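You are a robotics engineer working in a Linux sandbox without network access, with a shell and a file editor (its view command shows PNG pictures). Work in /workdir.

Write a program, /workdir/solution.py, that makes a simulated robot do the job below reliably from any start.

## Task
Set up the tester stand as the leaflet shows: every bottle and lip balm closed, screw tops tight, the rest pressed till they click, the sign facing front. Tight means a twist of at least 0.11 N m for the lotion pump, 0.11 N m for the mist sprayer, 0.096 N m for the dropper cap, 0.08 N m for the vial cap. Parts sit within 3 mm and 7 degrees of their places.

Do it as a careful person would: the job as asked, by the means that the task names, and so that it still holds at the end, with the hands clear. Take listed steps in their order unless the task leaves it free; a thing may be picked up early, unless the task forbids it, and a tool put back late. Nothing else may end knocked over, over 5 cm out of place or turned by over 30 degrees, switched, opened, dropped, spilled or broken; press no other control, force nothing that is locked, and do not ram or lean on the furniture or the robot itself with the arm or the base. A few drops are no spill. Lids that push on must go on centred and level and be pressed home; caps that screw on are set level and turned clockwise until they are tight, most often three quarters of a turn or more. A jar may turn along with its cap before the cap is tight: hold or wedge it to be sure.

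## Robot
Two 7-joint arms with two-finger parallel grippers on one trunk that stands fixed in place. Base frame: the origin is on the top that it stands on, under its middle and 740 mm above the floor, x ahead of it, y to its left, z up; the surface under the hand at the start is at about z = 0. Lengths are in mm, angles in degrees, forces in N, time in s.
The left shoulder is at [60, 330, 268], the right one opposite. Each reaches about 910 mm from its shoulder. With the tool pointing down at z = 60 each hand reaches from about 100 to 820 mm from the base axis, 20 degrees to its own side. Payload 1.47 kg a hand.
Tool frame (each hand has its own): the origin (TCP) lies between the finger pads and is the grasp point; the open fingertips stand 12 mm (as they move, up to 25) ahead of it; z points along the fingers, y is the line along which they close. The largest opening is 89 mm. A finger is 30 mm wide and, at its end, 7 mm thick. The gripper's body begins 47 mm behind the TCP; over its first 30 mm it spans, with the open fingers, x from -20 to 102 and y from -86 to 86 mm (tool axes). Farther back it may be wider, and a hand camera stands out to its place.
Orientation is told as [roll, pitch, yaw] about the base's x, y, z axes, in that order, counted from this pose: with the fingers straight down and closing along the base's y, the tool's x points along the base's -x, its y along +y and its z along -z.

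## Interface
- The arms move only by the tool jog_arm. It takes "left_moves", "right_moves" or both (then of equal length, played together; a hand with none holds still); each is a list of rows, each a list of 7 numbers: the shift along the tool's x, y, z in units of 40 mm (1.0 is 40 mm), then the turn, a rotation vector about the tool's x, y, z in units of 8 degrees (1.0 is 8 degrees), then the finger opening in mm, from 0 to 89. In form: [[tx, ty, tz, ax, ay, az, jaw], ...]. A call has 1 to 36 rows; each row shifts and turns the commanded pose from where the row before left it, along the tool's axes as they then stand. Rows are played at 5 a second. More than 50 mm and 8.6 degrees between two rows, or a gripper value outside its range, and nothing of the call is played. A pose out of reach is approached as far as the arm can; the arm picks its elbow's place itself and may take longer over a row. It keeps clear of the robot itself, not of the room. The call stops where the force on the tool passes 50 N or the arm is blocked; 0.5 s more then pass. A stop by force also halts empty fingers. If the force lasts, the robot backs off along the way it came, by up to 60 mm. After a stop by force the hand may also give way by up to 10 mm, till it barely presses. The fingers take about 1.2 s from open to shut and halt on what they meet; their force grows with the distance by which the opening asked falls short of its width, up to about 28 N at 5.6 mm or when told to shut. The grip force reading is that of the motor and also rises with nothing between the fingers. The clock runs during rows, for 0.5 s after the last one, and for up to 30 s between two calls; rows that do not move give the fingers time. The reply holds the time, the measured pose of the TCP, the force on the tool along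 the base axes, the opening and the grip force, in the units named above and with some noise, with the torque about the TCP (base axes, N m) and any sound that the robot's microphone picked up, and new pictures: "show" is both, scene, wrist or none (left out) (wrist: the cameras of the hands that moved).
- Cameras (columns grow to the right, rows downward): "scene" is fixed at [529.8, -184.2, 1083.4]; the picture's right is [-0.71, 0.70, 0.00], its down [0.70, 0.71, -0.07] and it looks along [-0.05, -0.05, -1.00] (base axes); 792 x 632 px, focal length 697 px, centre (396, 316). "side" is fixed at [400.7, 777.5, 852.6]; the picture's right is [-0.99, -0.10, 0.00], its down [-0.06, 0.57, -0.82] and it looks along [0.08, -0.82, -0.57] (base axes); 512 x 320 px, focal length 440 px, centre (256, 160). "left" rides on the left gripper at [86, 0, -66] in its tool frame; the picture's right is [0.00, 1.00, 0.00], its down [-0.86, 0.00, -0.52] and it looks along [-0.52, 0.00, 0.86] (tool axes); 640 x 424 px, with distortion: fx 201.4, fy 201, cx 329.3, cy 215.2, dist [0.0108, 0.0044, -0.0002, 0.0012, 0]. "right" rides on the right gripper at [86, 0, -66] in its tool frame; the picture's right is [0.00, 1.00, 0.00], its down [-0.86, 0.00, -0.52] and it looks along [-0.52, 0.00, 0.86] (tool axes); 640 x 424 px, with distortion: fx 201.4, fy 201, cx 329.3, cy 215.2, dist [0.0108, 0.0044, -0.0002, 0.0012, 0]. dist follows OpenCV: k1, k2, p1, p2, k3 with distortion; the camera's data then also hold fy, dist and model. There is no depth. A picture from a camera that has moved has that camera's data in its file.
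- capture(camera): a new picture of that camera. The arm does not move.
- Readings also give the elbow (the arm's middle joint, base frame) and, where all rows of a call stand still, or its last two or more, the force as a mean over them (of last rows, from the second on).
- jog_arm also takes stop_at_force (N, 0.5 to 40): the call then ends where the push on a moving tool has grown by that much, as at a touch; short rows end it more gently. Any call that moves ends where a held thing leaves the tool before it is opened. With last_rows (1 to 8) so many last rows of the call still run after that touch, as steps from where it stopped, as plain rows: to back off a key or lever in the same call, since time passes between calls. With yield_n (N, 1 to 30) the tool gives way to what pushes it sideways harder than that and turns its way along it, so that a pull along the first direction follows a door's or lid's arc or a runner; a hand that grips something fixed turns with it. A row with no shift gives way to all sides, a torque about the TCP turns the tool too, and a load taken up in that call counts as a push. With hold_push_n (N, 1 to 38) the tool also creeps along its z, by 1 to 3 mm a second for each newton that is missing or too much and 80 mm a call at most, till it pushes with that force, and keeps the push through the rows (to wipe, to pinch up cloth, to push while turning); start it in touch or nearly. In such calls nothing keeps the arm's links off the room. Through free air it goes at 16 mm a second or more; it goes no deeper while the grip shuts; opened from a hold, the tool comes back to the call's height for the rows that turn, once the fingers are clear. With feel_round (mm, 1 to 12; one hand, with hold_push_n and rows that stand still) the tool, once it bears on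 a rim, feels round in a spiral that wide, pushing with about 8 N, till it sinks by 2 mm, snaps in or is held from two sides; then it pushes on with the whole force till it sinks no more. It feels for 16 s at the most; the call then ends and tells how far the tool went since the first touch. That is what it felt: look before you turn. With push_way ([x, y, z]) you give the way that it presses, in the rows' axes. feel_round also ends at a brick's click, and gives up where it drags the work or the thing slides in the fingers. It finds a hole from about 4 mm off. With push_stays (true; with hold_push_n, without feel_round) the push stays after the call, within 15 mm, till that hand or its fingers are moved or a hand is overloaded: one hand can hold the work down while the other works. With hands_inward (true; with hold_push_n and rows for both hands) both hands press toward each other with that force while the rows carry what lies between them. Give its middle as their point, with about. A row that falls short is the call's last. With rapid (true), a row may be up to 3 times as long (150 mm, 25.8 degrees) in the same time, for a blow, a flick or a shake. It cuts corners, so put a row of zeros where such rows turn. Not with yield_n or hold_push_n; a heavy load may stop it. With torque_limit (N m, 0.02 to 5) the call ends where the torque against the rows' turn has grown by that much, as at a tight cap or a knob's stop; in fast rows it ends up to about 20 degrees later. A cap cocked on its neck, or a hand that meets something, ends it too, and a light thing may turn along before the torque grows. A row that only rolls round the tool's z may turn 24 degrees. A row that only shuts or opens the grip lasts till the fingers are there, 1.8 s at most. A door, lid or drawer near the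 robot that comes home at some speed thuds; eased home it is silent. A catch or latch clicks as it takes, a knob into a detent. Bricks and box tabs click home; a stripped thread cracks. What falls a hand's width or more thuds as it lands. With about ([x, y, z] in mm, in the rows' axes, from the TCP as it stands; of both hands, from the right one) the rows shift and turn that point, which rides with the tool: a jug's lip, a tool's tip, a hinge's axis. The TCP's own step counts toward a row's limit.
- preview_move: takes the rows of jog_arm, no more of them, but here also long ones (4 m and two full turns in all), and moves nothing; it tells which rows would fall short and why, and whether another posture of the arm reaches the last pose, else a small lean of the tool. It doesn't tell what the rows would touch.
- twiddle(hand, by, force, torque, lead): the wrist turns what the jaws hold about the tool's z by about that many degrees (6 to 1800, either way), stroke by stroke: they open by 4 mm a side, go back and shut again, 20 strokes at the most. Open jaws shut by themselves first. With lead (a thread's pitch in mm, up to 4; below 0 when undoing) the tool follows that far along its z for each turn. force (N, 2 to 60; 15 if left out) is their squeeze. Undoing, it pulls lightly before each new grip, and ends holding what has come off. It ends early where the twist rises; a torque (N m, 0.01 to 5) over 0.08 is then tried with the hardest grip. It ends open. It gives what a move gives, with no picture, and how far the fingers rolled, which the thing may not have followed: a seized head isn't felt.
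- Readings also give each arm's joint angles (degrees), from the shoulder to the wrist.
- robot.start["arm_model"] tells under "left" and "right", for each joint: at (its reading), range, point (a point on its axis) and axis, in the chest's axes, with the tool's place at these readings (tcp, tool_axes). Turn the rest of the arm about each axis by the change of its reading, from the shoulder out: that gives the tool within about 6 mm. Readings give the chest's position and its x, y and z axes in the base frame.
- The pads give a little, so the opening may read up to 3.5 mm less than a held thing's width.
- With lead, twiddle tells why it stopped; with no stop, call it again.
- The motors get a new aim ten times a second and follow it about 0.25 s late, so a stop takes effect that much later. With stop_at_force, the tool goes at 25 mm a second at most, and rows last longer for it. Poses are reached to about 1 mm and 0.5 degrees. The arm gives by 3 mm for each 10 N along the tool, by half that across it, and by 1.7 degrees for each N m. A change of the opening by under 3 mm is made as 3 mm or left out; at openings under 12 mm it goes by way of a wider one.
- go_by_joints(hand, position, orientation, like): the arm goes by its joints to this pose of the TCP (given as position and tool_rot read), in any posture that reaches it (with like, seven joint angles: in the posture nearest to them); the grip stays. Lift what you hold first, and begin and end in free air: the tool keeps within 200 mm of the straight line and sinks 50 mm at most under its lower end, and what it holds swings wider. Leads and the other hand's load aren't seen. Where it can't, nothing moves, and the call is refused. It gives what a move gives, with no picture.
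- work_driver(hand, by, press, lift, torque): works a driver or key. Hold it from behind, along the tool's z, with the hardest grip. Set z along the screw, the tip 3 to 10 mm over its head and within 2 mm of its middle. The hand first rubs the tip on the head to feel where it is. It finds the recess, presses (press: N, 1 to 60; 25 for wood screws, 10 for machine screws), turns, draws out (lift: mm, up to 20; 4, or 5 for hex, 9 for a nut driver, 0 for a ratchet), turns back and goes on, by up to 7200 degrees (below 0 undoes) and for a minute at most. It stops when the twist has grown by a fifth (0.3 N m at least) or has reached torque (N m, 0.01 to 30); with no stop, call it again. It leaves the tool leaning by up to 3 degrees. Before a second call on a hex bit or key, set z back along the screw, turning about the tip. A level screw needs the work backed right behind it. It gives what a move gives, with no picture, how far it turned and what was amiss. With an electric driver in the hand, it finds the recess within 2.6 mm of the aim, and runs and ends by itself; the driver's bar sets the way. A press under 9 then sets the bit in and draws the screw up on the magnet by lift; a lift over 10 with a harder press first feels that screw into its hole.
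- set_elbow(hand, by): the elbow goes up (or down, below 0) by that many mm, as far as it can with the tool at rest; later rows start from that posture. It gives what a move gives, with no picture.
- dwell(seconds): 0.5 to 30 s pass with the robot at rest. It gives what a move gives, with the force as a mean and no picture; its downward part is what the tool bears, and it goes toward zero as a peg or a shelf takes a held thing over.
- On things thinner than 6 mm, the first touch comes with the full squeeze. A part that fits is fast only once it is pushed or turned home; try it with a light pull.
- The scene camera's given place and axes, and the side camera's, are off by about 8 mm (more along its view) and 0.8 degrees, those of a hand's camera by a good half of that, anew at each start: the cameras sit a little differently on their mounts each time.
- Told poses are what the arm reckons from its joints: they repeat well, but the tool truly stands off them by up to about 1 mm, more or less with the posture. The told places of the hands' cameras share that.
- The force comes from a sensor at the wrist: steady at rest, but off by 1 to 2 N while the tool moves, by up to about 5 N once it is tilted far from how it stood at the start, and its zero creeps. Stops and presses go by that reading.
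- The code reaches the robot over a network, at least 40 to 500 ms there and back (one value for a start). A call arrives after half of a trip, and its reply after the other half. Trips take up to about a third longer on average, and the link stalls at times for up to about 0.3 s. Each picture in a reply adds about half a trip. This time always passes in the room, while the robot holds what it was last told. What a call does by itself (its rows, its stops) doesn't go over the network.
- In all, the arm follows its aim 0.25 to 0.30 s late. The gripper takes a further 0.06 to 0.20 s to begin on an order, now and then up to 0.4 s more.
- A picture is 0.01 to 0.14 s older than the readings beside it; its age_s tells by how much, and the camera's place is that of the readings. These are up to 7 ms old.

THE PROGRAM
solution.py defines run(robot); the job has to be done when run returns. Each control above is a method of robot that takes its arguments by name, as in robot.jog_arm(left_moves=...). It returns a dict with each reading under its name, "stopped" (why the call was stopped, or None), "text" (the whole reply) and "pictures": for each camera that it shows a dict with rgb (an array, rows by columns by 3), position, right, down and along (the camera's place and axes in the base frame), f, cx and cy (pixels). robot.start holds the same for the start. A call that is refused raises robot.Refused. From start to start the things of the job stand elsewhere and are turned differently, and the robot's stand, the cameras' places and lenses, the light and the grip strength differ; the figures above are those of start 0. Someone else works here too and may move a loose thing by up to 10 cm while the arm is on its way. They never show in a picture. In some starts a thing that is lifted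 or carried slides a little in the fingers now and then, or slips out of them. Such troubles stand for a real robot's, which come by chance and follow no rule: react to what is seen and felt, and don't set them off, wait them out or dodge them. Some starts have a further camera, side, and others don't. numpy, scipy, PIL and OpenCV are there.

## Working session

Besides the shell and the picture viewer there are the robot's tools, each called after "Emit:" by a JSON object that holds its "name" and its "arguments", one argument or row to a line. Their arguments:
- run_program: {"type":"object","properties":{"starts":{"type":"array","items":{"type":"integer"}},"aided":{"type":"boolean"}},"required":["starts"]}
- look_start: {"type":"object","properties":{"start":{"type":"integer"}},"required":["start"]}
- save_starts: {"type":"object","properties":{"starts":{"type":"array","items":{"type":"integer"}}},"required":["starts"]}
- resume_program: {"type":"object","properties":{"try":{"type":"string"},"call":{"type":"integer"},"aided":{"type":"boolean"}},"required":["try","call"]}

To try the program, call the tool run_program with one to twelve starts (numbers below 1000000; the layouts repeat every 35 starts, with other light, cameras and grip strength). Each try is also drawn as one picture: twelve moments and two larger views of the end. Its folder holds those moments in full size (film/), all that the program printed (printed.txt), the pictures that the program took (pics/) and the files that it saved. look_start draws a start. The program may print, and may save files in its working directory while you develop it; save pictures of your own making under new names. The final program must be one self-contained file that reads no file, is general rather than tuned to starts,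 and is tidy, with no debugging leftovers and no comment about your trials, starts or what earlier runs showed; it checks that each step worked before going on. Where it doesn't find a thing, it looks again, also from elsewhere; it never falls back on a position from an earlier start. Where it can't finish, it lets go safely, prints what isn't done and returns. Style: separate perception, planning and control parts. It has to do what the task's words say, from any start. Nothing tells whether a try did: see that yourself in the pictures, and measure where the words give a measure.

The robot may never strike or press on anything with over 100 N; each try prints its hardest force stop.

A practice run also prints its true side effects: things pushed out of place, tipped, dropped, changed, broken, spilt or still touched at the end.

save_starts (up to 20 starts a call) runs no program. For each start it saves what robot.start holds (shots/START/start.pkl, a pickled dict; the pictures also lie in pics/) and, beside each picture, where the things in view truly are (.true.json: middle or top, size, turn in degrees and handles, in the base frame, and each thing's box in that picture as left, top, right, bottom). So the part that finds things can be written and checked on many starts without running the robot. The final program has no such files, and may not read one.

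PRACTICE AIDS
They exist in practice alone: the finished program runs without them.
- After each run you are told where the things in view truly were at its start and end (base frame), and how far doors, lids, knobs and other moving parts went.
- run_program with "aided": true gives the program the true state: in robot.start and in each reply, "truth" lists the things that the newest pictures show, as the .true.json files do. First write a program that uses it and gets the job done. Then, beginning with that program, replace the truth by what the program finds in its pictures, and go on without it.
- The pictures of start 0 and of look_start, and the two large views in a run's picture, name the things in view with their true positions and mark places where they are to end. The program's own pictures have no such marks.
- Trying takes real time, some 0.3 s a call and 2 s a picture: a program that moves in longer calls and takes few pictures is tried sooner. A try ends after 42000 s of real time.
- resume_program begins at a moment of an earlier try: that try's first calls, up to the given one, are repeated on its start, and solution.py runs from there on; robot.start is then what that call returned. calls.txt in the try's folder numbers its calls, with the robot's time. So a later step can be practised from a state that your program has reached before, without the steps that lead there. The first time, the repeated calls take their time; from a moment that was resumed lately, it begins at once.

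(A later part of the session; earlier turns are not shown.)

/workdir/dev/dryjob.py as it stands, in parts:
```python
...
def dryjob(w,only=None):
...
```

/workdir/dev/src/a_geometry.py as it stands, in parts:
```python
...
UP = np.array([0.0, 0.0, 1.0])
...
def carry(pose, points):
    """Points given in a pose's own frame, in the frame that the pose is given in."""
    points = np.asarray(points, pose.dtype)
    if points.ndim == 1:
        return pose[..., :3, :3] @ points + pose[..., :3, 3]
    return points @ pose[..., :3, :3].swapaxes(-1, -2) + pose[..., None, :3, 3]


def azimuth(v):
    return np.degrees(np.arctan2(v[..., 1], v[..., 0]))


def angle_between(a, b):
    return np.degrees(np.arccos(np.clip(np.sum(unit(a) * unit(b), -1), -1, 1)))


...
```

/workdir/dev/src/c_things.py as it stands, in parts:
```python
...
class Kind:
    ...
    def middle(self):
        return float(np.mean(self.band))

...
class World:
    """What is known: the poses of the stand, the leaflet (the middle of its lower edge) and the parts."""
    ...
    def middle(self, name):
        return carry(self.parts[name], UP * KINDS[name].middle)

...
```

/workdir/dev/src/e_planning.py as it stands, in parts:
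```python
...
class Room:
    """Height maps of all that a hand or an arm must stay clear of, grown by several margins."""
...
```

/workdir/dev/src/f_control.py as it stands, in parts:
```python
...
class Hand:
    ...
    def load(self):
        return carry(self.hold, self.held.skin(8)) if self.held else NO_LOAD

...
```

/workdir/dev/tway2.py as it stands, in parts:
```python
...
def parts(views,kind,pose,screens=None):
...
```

View /workdir/pics/m.png

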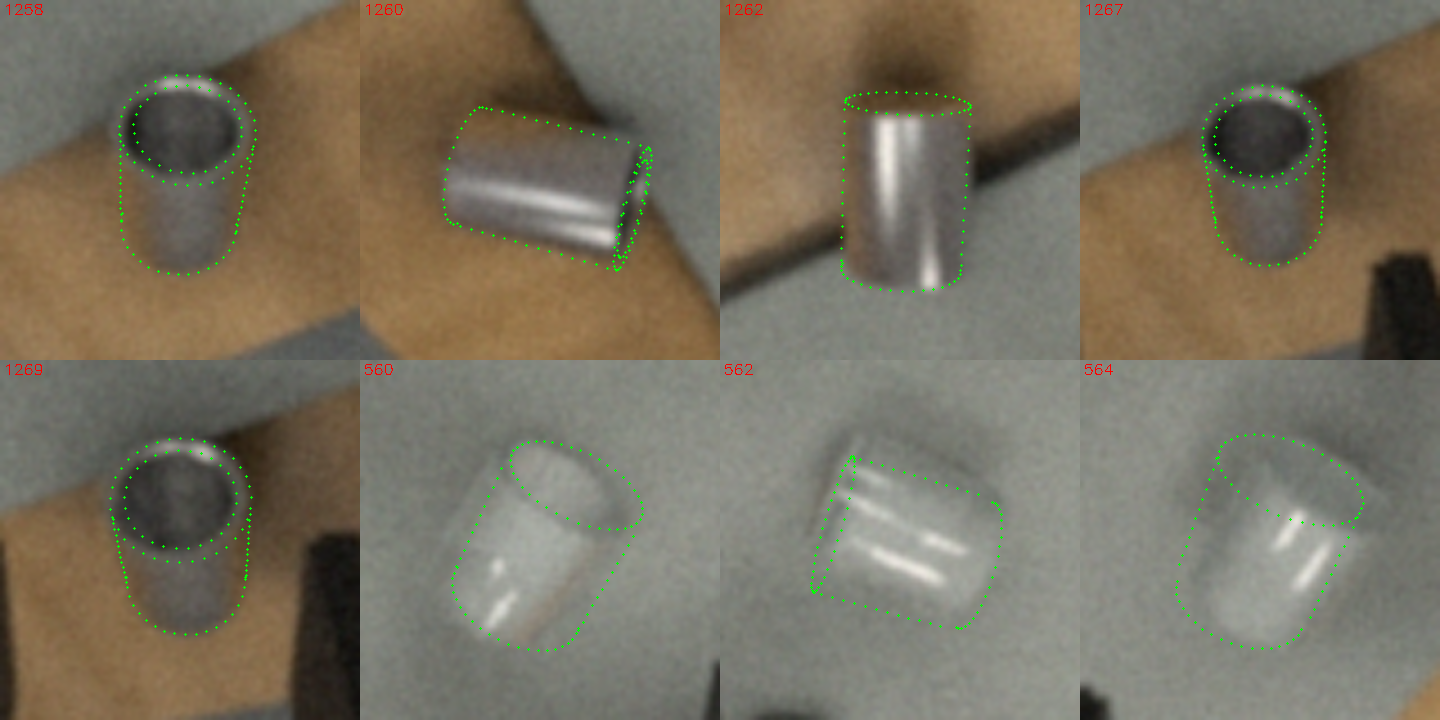

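```bash
cd /workdir/dev; cat > t10.py <<'E'
from dryjob import *
w=World(**pickle.load(open('worlds/hard10_b.pkl','rb')))
inv=np.linalg.inv(w.stand)
for n,p in w.parts.items():
    m=carry(inv,w.middle(n))
    if m[0]>150 and n not in w.seated: print(n,m.round(),round(azimuth((inv@p)[:3,2])),round(angle_between(p[:3,2],UP)))
import io,contextlib
for mode in ('nocloses',):
    Room.closes=lambda s,poses,width: np.ones(len(poses),bool)
    buf=io.StringIO();w.missing=set()
    with contextlib.redirect_stdout(buf): job=dryjob(w,['dropper cap'])
    print([l[:100] for l in buf.getvalue().split('\n') if l.startswith(('Trouble','!!!','PLAN'))])
E
python t10.py
```

```text
dropper cap [239. 290.  11.] -13 90
green cap [314.  -1.  17.] -75 0
roller insert [332. 156.   8.] 167 90
purple cap [175. -51.  18.] 119 0
wide cover [259. -94.  21.] -99 0
yellow cap [377.  70.   9.] 23 90
pink cap [ 372. -124.    9.] 151 0
vial cap [ 403. -144.   10.] -114 90
slim cover [ 313. -144.   20.] 0 90
['Trouble: no way is found to bring the dropper cap to its place.', 'Trouble: no way is found to bring the dropper cap to its place.']
```

```bash
cd /workdir/dev; ls; wc -l src/*; cat thard.py; diff -r old/src_034 src | head -400
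```

```text
__pycache__
a1.py
a2.py
age.py
armfit.py
build.py
cal1.py
cal2.py
cal3.py
collect.py
crop.py
dry.py
drycollect.py
dryjob.py
dryreal.py
ds.py
e1.py
e2.py
e3.py
e4.py
e5.py
ed.py
exp.py
g.sh
harness.py
hd.py
hd031.pkl
hl.py
lg.sh
lyingcovers.pkl
measure.py
mk_surveys.py
mkhard.py
mont.py
old
out.txt
param.txt
pics.pkl
prof.py
rect.py
resume.txt
rl.py
rolls.py
show.py
src
sv.py
t1.py
t10.py
t2.py
t23.py
t29.py
t3.py
t4.py
t5.py
t6.py
t7.py
t8.py
tar.py
tbody.py
tcap.py
tcap2.py
tclose.py
tcov.py
tedge.py
thard.py
top.py
tposes.py
tr.sh
track.py
tsearch.py
tshort.py
tsight.py
tsign.py
tsign2.py
tsv.py
tway.py
tway2.py
tway3.py
tway4.py
u1.py
u2.py
u3.py
u4.py
u5.py
u6.py
u7.py
v1.py
v10.py
v2.py
v3.py
v4.py
v5.py
v6.py
v7.py
v8.py
v9.py
w1.py
w2.py
w3.py
w4.py
w5.py
w6.py
w7.py
w8.py
widths.py
worlds
x1.py
x2.py
xk.py
xv.py
y1.py
y2.py
y3.py
y4.py
y5.py
y6.py
y7.pkl
y7.py
y8.py
y9.py
      0 src/__pycache__
    169 src/a_geometry.py
    126 src/b_robot.py
    207 src/c_things.py
    101 src/d2_parts.py
    369 src/d3_search.py
    261 src/d4_judge.py
    410 src/d_vision.py
    683 src/e_planning.py
    223 src/f_control.py
    157 src/g_scout.py
    385 src/h_skills.py
    163 src/i_job.py
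   3254 total
from dryjob import *
import io,contextlib
ALL=(('h23_cap','green cap'),('h26_cap','green cap'),('h26_slim','slim cover'),('hard0_b','dropper cap'),('hard10_b','dropper cap'),('hard0_loti','lotion pump'),('hard0_drop','dropper cap'),('hard3_roll','roller insert'),('hard5_drop','dropper cap'))
for f,name in [a for a in ALL if not sys.argv[1:] or a[0] in sys.argv[1:]]:
    w=World(**pickle.load(open(f'worlds/{f}.pkl','rb')));t=time.process_time();buf=io.StringIO();w.missing=set()
    with contextlib.redirect_stdout(buf): job=dryjob(w,[name])
    print(f,f'{time.process_time()-t:.0f}s',name in w.closed,[l[:100] for l in buf.getvalue().split('\n') if l.startswith(('Trouble','!!!','PLAN'))],flush=True)
diff -r old/src_034/b_robot.py src/b_robot.py
52a53
>         self.in_vain = []                        # tool poses at which a grip has failed
diff -r old/src_034/c_things.py src/c_things.py
142a143,147
> def beneath(name):
>     """A part and all that it sits on, from the top down."""
>     return [name, *beneath(KINDS[name].on)] if name else []
> 
> 
166a172
>     felt: set = field(default_factory=set)       # the caps and covers of which touch has told which end is open
184a191,195
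> 
>     def mark_lost(self, name):
>         for names in (self.seated, self.closed, self.felt):
>             names.discard(name)
>         self.missing.add(name)
diff -r old/src_034/d4_judge.py src/d4_judge.py
87a88,95
> def across_mat_edge(world, kind, middle, heading):
>     """The poses, with its middle over a point, in which a part lies with one end on the mat and one on the bench."""
>     ends = world.ground(middle + np.outer([-kind.middle - 3, kind.height - kind.middle + 3], direction(heading)))
>     pitches = np.degrees(np.arcsin((ends[1] - ends[0]) / (kind.height * np.array([1.1, 0.7]))))
>     poses = [along(middle - axis * kind.middle, axis) for axis in direction(heading, pitches) if ends[0] != ends[1]]
>     return [shifted(pose, UP * (ends.min() - carry(pose, kind.skin(3))[:, 2].min())) for pose in poses]
> 
> 
95a104,105
>     fits += [best_fit(views, kind, bridging, screens, LYING_SPREAD + [0.4, 0, 0, 0, 2, 0], slides[:3])
>              for bridging in across_mat_edge(world, kind, middle, azimuth(axis))]
137c147,148
<     return flipped(kind, pose) if wrong_way_round(views, kind, pose, screens, not is_lying(pose)) else pose
---
>     wrong = kind.name not in world.felt and wrong_way_round(views, kind, pose, screens, not is_lying(pose))
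>     return flipped(kind, pose) if wrong else pose
243,246c254
<     kind, names = KINDS[name], [name]
<     while KINDS[names[-1]].on:
<         names.append(KINDS[names[-1]].on)
<     screens = world_screens(world, *names)
---
>     kind, screens = KINDS[name], world_screens(world, *beneath(name))
diff -r old/src_034/e_planning.py src/e_planning.py
26c26,31
<             self.paint(heights, carry(pose, KINDS[name].skin(1.6, 3.0 * (name == handled))))
---
>             if name not in beneath(handled):
>                 self.paint(heights, carry(pose, KINDS[name].skin(1.6)))
>         self.beside = self.grown(heights, self.MARGINS[0], self.CELL).ravel()
>         for name, pose in parts:
>             if name in beneath(handled):
>                 self.paint(heights, carry(pose, KINDS[name].skin(1.6, 3.0 * (name == handled))))
104a110,113
>     def closes(self, poses, width):
>         """For each pose, whether the fingers can close to that width without catching anything but the handled part."""
>         return self.kept(carry(poses.astype(np.float32), np.vstack(hand_points(round(width)))), [self.beside]) > 0
> 
120a130,131
>         from_pillar = balls[:, -2] - arm.shoulder
>         cost += 0.6 * beyond(np.linalg.norm(np.maximum(from_pillar, [-np.inf, -np.inf, 0]), axis=1), 160, np.inf)
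270c281
<     cost[~kept] = np.inf
---
>     cost += sum(10.0 for pose in arm.in_vain if max(apart(pose, low)) < 25) + np.where(kept, 0, np.inf)
427a439,440
>         free = np.flatnonzero(np.isfinite(cost).any(0))
>         cost[:, free[~room.closes(poses[free], kind.width)]] = np.inf
639c652,656
<     """Poses in which a part can be left at a spot: upright if it can stand, or lying clear of other things."""
---
>     """How a part can be left at a spot: pairs of the pose in which it is let go and that in which it then rests.
> 
>     It is left upright if it can stand, or lying clear of other things. A cap that stands upside down is too small to be
>     turned onto its side in one grip; it is let go at a slant from which it sinks there.
>     """
641c658,659
<     poses = [upright(spot)] if kind.profile[0][1] > 8 else []
---
>     ways = [(upright(spot),) * 2] if kind.profile[0][1] > 8 else []
>     slant = 25.0 * (kind.height < 20 and name in world.parts and world.parts[name][2, 2] < -0.95)
644c662
<         skin = carry(pose, kind.skin(12))
---
>         skin, slanted = carry(pose, kind.skin(12)), along(pose[:3, 3], direction(azimuth(axis), -slant))
646,647c664,665
<             poses.append(pose)
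<     return poses
---
>             ways.append((shifted(slanted, UP * kind.height * np.sin(np.radians(slant))), pose))
>     return ways
658c676
<         for pose in ways_to_leave(world, name, spot, things):
---
>         for pose, resting in ways_to_leave(world, name, spot, things):
660c678
<             cost = found.cost + cost_onward(pose) if found and found.cost < limit - 4 else np.inf
---
>             cost = found.cost + cost_onward(resting) if found and found.cost < limit - 4 else np.inf
diff -r old/src_034/f_control.py src/f_control.py
101c101,105
<         """Slides what it holds about on the rim that it bears on, till that sinks in or is held from two sides."""
---
>         """Slides what it holds about on the rim that it bears on, till that sinks in or is held from two sides.
> 
>         Returns how far it sank.
>         """
>         before = self.height
102a107
>         return before - self.height
diff -r old/src_034/g_scout.py src/g_scout.py
135,139c135,147
<         """Makes sure where a loose part is and how it lies."""
<         for _ in range(3):
<             self.search([name])
<             if name in self.world.missing:
<                 break
---
>         """Makes sure where a loose part is and how it lies. If it is seen nowhere else, it is sought where it was.
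> 
>         There single views count too, since a part that rocks or rolls is in a different place in each.
>         """
>         world = self.world
>         known, was = world.parts.get(name), world.middle(name) if name in world.parts else np.full(3, np.inf)
>         for looks_left in range(3, -1, -1):
>             if looks_left:
>                 self.search([name])
>             elif name in world.missing and known is not None:
>                 world.parts[name] = known
>             if name not in world.parts or looks_left and name in world.missing:
>                 continue
141,142c149,153
<             before = self.world.middle(name)
<             self.find(self.look_closely(hand, name), [name], before, 60)
---
>             before, views = world.middle(name), self.look_closely(hand, name)
>             self.find(views, [name], before, 60)
>             for view in views[::-1]:
>                 if name in world.missing and np.linalg.norm(before - was) < 30:
>                     self.find([view], [name], before, 20)
144c155
<             if name not in self.world.missing and np.linalg.norm(self.world.middle(name) - before) < 30:
---
>             if name not in world.missing and np.linalg.norm(world.middle(name) - before) < 30:
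diff -r old/src_034/h_skills.py src/h_skills.py
48,49c48,51
<             if hand.feel_down(shifted(low, UP * height), pace=3.0, force=4.0) + height > 2.5 and hand.stopped:
<                 raise Trouble(f"the fingers met something on their way down to the {name}")
---
>             short = hand.feel_down(shifted(low, UP * height), pace=3.0, force=4.0)
>             if short + height > 2.5 and hand.stopped or short > 4:
>                 hand.arm.in_vain.append(low)
>                 raise Trouble(f"the fingers did not get down to the {name} ({hand.stopped or 'the arm fell short'})")
72a75
>             hand.arm.in_vain.append(low)
93c96
<         self.world.missing.add(kind.name)
---
>         self.world.mark_lost(kind.name)
111,113c114,119
<         if wrong_way_round(views, kind, hand.hold, Screens(), True):
<             hand.hold = hand.hold @ make_pose(turn(1, 180.0), UP * kind.height)
<             raise Trouble(f"the {kind.name} is held upside down")
---
>         if kind.name not in self.world.felt and wrong_way_round(views, kind, hand.hold, Screens(), True):
>             self.upside_down(hand)
> 
>     def upside_down(self, hand):
>         hand.hold = hand.hold @ make_pose(turn(1, 180.0), UP * hand.held.height)
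>         raise Trouble(f"the {hand.held.name} is held upside down")
192c198
<             self.mark_lost(name)
---
>             self.world.mark_lost(name)
211c217,218
<         A screw top is not lifted for that, since it would take its bottle along if it has caught the thread.
---
>         A screw top is not lifted for that, since it would take its bottle along if it has caught the thread. A roomy
>         cap or cover that does not begin to go down is upside down.
216a224,226
>         if (kind.clear or kind.is_cap and kind.twist) and gap > entry_depth(kind) - 2.5:
>             self.world.felt.add(kind.name)
>             self.upside_down(hand)
227c237,238
<                 return hand.feel_round(3.5)
---
>                 gap, slack = gap - hand.feel_round(3.5), 7.5
>                 break
304,308d314
<     def mark_lost(self, name):
<         self.world.seated.discard(name)
<         self.world.closed.discard(name)
<         self.world.missing.add(name)
< 
333a340,341
>                 if hand.width < kind.width - 3:
>                     world.mark_lost(name)
364,365c372,373
<         if not hand.stopped:
<             self.mark_lost(name)
---
>         if not hand.stopped or first < -2.5:
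>             world.mark_lost(name)wc: src/__pycache__: Is a directory
```

```bash
cd /workdir/dev; cat build.py; cat dryjob.py | head -80; sed -n 95,150p src/e_planning.py
```

```text
"""python build.py [final]: concatenates src into /workdir/solution.py (with logging and DEBUG lines unless final)."""
import sys,re
order='a_geometry b_robot c_things d_vision d2_parts d3_search d4_judge e_planning f_control g_scout h_skills i_job'.split()
final='final' in sys.argv;out=[]
for n in order:
    t=open(f'/workdir/dev/src/{n}.py').read()
    t=re.sub(r'^from \w+ import \*\n','',t,flags=re.M)
    if final: t=''.join(l for l in t.splitlines(True) if not l.rstrip().endswith('# DEBUG'))
    out.append(t.rstrip('\n'))
s='\n\n\n'.join(out)+'\n'
if not final:
    s+='''

_run = run
def run(robot):
    import sys, traceback, time
    sys.path.insert(0, "/workdir/dev")
    import harness
    r = harness.Logged(robot)
    init = Job.__init__
    def hooked(self, robot):
        init(self, robot); r.job = self
        harness.restore(self, globals())
    Job.__init__ = hooked
    try:
        _run(r)
    except Exception:
        traceback.print_exc(file=r.out)
    print("CPU", round(time.process_time()), "WALL", round(time.time() - r.t0), "calls", r.n)
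    sys.stdout = r.real
    print("".join(l for l in open("out.txt") if l.startswith(("Trouble", "Not done", "The stand", "Giving", "CPU", "Traceback", "Putting", "A view")))[-700:])
'''
open('/workdir/solution.py','w').write(s);print(len(s.splitlines()),'lines')
x=[a for a in sys.argv[1:] if a.endswith('.py')]
if x: open('/workdir/solution.py','a').write('\n'+open(x[0]).read()+'\nJob.carry_out=experiment\n')
"""Development only: python dryjob.py seed layouts... plans whole jobs on made-up headings."""
from harness import *
from i_job import *
from dry import Fake
import collections
NAMES={'header sign':'sign','wide clear cover':'wide cover','slim clear cover':'slim cover'}
def layout(i,seed):
    rng=np.random.default_rng(1000*seed+i);T=json.load(open(f'/workdir/shots/{i}/pics/000_scene.true.json'))['things']
    for c in('left','right','side'):
        f=f'/workdir/shots/{i}/pics/000_{c}.true.json'
        if os.path.exists(f): T+=[t for t in json.load(open(f))['things'] if all(np.linalg.norm(np.array(t['centre'])-u['centre'])>8 for u in T)]
    st=upright([480.4,-296.9,0] if i in(1,14,25,31) else [515.5,-332,0],135);w=World(st,st@upright([30,231,0],-2.5));tubes=[f'{c} tube' for c in COLOURS];rng.shuffle(tubes)
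    w.parts['sign']=st@upright([0,119.5,8]);inv=np.linalg.inv(st)
    def clear(n,pose,gap):
        sk=carry(pose,KINDS[n].skin(5));loc=carry(inv,sk)
        if (outside(loc,(-130,130,-75,75))<gap).any() or any((np.hypot(loc[:,0]-x,loc[:,1]-y)<r+gap).any() for x,y,r,*_ in POSTS): return False
        return all(nearest(sk[:,:2],carry(p,KINDS[m].skin(5))[:,:2])>gap for m,p in w.parts.items())
    later=[]
    for t in T:
        n=NAMES.get(t['name'],t['name']);n=tubes.pop() if n=='lip balm tube' and tubes else n
        if n not in KINDS or n=='sign': continue
        k=KINDS[n];c=np.array(t['centre'],float)
        if t['tilt']<10: w.parts[n]=upright([c[0],c[1],c[2]-k.height/2])
        elif t['tilt']>170: w.parts[n]=along(c+UP*k.height/2,-UP)
        else: later.append((n,c,t['tilt']))
    for n,c,tilt in later:
        for j in range(60):
            a=direction(rng.uniform(0,360),90-tilt);pose=along(c-a*KINDS[n].height/2,a)
            if clear(n,pose,8-j/6): break
        w.parts[n]=pose
    for n in KINDS:
        while n not in w.parts:
            k=KINDS[n];u=np.array([rng.uniform(164,400) if k.on else rng.uniform(-340,100),rng.uniform(-160,175 if k.on else 100),0]);p=carry(st,u);p[2]=w.ground(p)
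            a=direction(rng.uniform(0,360));pose=upright(p) if k.stands and n not in('vial cap','slim cover') else along(p+UP*k.width/2-a*k.middle,a)
            if abs(outside(u,MAT))>12 and clear(n,pose,10): w.parts[n]=pose
    return w
class DrySkills(Skills):
    def tip_in(s,hand,low): hand.glide(low)
    def sight(s,*a): pass
    def measure_seated(s,*a): return True
    def measure_hold(s,*a): pass
    def in_hand(s,*a): pass
    def check_grip(s,*a): pass
    def check_way_up(s,*a): pass
    def measure_stand(s,*a): pass
    def insert(s,hand,stroke,low): hand.move(low)
    def lay_down(s,hand,stroke,pose):
        n=hand.held.name;Skills.lay_down(s,hand,stroke,pose);s.world.parts[n]=pose
    def screw(s,hand,name):
        st,arc=plan_turning(hand.arm,s.rig.room(hand,handled=name),KINDS[name],s.world.parts[name],hand.joints);s.come_over(hand,name,st);hand.rise();s.mark_closed(name);print('ARC',name,arc,round(st.cost,1))
    def press(s,hand,name):
        st=plan_pressing(hand.arm,s.rig.room(hand,[name]),KINDS[name],s.world.parts[name],hand.joints);s.come_over(hand,name,st);hand.rise();s.mark_closed(name)
FELT=next(i+1 for i,l in enumerate(open('/workdir/dev/src/h_skills.py')) if 'KINDS[felt].width' in l)
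def dryjob(w,only=None):
    robot=Fake({'left':np.array([51.1,-4.4,4.1,99.1,.4,85.3,-124.9]),'right':np.array([-72.5,-22.3,44.2,121.2,15.8,75.7,145.5])})
    Hand.grips=lambda s,k:(s.robot.w.__setitem__(s.side,k),s.reading.__setitem__(s.side+'_grip_width',k),s.held or not any(k==KINDS[c].width for c in COVERS) or sys._getframe(1).f_lineno!=FELT)[2]
    job=Job(robot);job.rig.world=w;job.skills=DrySkills(job.rig,job.scout);job.rig.view=lambda c:None;job.scout.find=lambda *a:None;job.TRIES=2
    job.rig.park(job.rig.left)
    if not only:
        for n in list(w.parts):
            if room_to_roll(w,n)<job.ROLL: job.secure(n)
    for n in KINDS:
        if only and n not in only and n not in w.closed:
            if list(KINDS).index(n)<max(map(list(KINDS).index,only)): w.parts[n]=w.home(n);w.seated.add(n);w.closed.add(n)
            continue
        job.do_step(n)
    return job
if __name__=='__main__':
    import io,contextlib
    for i in sys.argv[2:]:
        w=layout(int(i),int(sys.argv[1]));t=time.process_time();buf=io.StringIO();p0=dict(w.parts)
        with contextlib.redirect_stdout(buf): job=dryjob(w)
        L=buf.getvalue().split('\n');open(f'/tmp/dry{i}.txt','w').write(buf.getvalue())
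        plans=collections.Counter(re.match(r'PLAN (\D+) ',l).group(1) for l in L if l.startswith('PLAN'))
        dear=[re.match(r'PLAN (\D+ [\d.]+)',l).group(1) for l in L if l.startswith('PLAN') and float(re.match(r'PLAN \D+ ([\d.]+)',l).group(1))>20]
        print(i,f'{time.process_time()-t:.0f}s','undone',[n for n in KINDS if n not in w.closed],'staged',[n for n,c in plans.items() if c>1],'dear',dear,dict(collections.Counter(l[:70 if l[0]!="!" else 3] for l in L if l.startswith(('Trouble','!!!','A view','Putting')))),[l for l in L if l.startswith('ARC') and ' 180 ' not in l],flush=True)
    def top_near(self, point):
        """The height of the highest thing within a hand's width of a point."""
        return self.arm_maps[0][self.cells(point, self.COARSE)] - self.ARM_MARGINS[0]

    def hand_cost(self, poses, opening):
        """How tight the hand stands at each of these poses; infinite where it would touch."""
        fingers, body = hand_points(opening)
        poses = poses.astype(np.float32)
        cost = self.FINGER_COST[self.kept(carry(poses, fingers), self.maps)]
        free = np.flatnonzero(np.isfinite(cost))
        points = carry(poses[free], body)
        cost[free] += self.BODY_COST[self.kept(points, self.maps)]
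        cost[free[points[..., 2].min(1, initial=np.inf) < self.world.stand[2, 3] + MAT_TOP + 7]] = np.inf
        return cost

    def closes(self, poses, width):
        """For each pose, whether the fingers can close to that width without catching anything but the handled part."""
        return self.kept(carry(poses.astype(np.float32), np.vstack(hand_points(round(width)))), [self.beside]) > 0

    def fits(self, pose, opening):
        return np.isfinite(self.hand_cost(pose[None], opening)[0])

    def arm_cost(self, arm, joints):
        """How awkward each posture is; infinite where the arm would touch the room, itself or the other arm."""
        balls, slack = arm.balls(joints).astype(np.float32), arm.slack(joints)
        elbow, wrist, hand = arm.ELBOW_BALL, arm.WRIST_BALL, arm.HAND_BALL
        cost = self.ARM_COST[self.kept(balls[:, 1:hand], self.arm_maps, self.COARSE)]
        cost += 0.25 * beyond(slack, 15, np.inf) + 0.15 * beyond(joints[:, 3], 50, 150)
        cost += 0.05 * beyond(joints[:, 4], -90, 90) + 0.08 * beyond(joints[:, 5], 5, 110)
        cost += 0.01 * beyond(balls[:, wrist, 2] - balls[:, elbow, 2], -np.inf, 0)
        cost += 0.02 * beyond(balls[:, elbow, 2], 420, np.inf)
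        sine, cosine = np.sin(np.radians(joints)), np.cos(np.radians(joints))
        cost += 10 * beyond(np.hypot(sine[:, [1, 5]], cosine[:, [2, 4]]), 0.5, np.inf).sum(1)     # near a singular posture
        own = np.minimum(nearest(balls[:, hand:], balls[:, :wrist]), nearest(balls[:, wrist:], balls[:, :elbow]))
        cost += 0.2 * beyond(own, 148, np.inf)
        from_pillar = balls[:, -2] - arm.shoulder
        cost += 0.6 * beyond(np.linalg.norm(np.maximum(from_pillar, [-np.inf, -np.inf, 0]), axis=1), 160, np.inf)
        folded = (joints[:, 3] < 32) | (joints[:, 3] > 165) | (joints[:, 5] > 128) | (own < 132)
        cost[(slack < 4) | folded | (nearest(balls, self.others[None]) < 145)] = np.inf
        for posture in arm.refused:
            likeness = np.abs(joints - posture).max(1)
            cost += np.where(likeness < 8, np.inf, 12.0 * (likeness < 25))
        return cost

    def clears(self, poses, load):
        """For each pose, whether a load (points in the tool frame) stays above everything."""
        return self.kept(carry(poses.astype(np.float32), load), self.maps) > 1

    def roomy(self, poses, opening, load):
        """For each pose, whether the hand and its load (points in the tool frame) are well clear of everything."""
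        points = carry(poses.astype(np.float32), np.vstack([*hand_points(opening), load]))
        floor = np.maximum(self.maps[-1][self.cells(points)], self.world.stand[2, 3] + MAT_TOP + 12)
        return (points[..., 2] > floor).all(1)

    def passable(self, arm, joints, opening, load, ends):
        """Whether arm, hand and load are well clear in all these postures; near the two ends, just clear will do."""
```

```bash
cd /workdir/dev; mkdir -p /tmp/o34 && cp -r old/src_034 /tmp/o34/src && cp *.py /tmp/o34/ && ln -sfn /workdir/dev/worlds /tmp/o34/worlds && cd /tmp/o34 && grep -n "src" dryjob.py dry.py | head; timeout 500 python thard.py hard10_b
```

```text
dryjob.py:53:FELT=next(i+1 for i,l in enumerate(open('/workdir/dev/src/h_skills.py')) if 'KINDS[felt].width' in l)
hard10_b 11s False ['Trouble: no way is found to bring the dropper cap to its place.', 'Trouble: no way is found to bring the dropper cap to its place.']
```

```bash
cd /tmp/o34; grep -n "path" harness.py dry.py; sed -i 's#/workdir/dev/src#/tmp/o34/src#g' harness.py dryjob.py dry.py; timeout 500 python thard.py hard10_b
```

```text
harness.py:3:sys.path.insert(0,'/workdir/dev/src')
harness.py:55:    if not os.path.exists('/workdir/dev/resume.txt') or job.rig.robot.start['t']<1: return
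dry.py:2:import sys,os,runpy,re;sys.path.insert(0,'/workdir/dev')
dry.py:30:    try: runpy.run_path('/workdir/solution.py')['run'](Fake({h:np.array(r[h+'_joint angles']) for h in('left','right')}))
hard10_b 10s False ['Trouble: no way is found to bring the dropper cap to its place.', 'Trouble: no way is found to bring the dropper cap to its place.']
```

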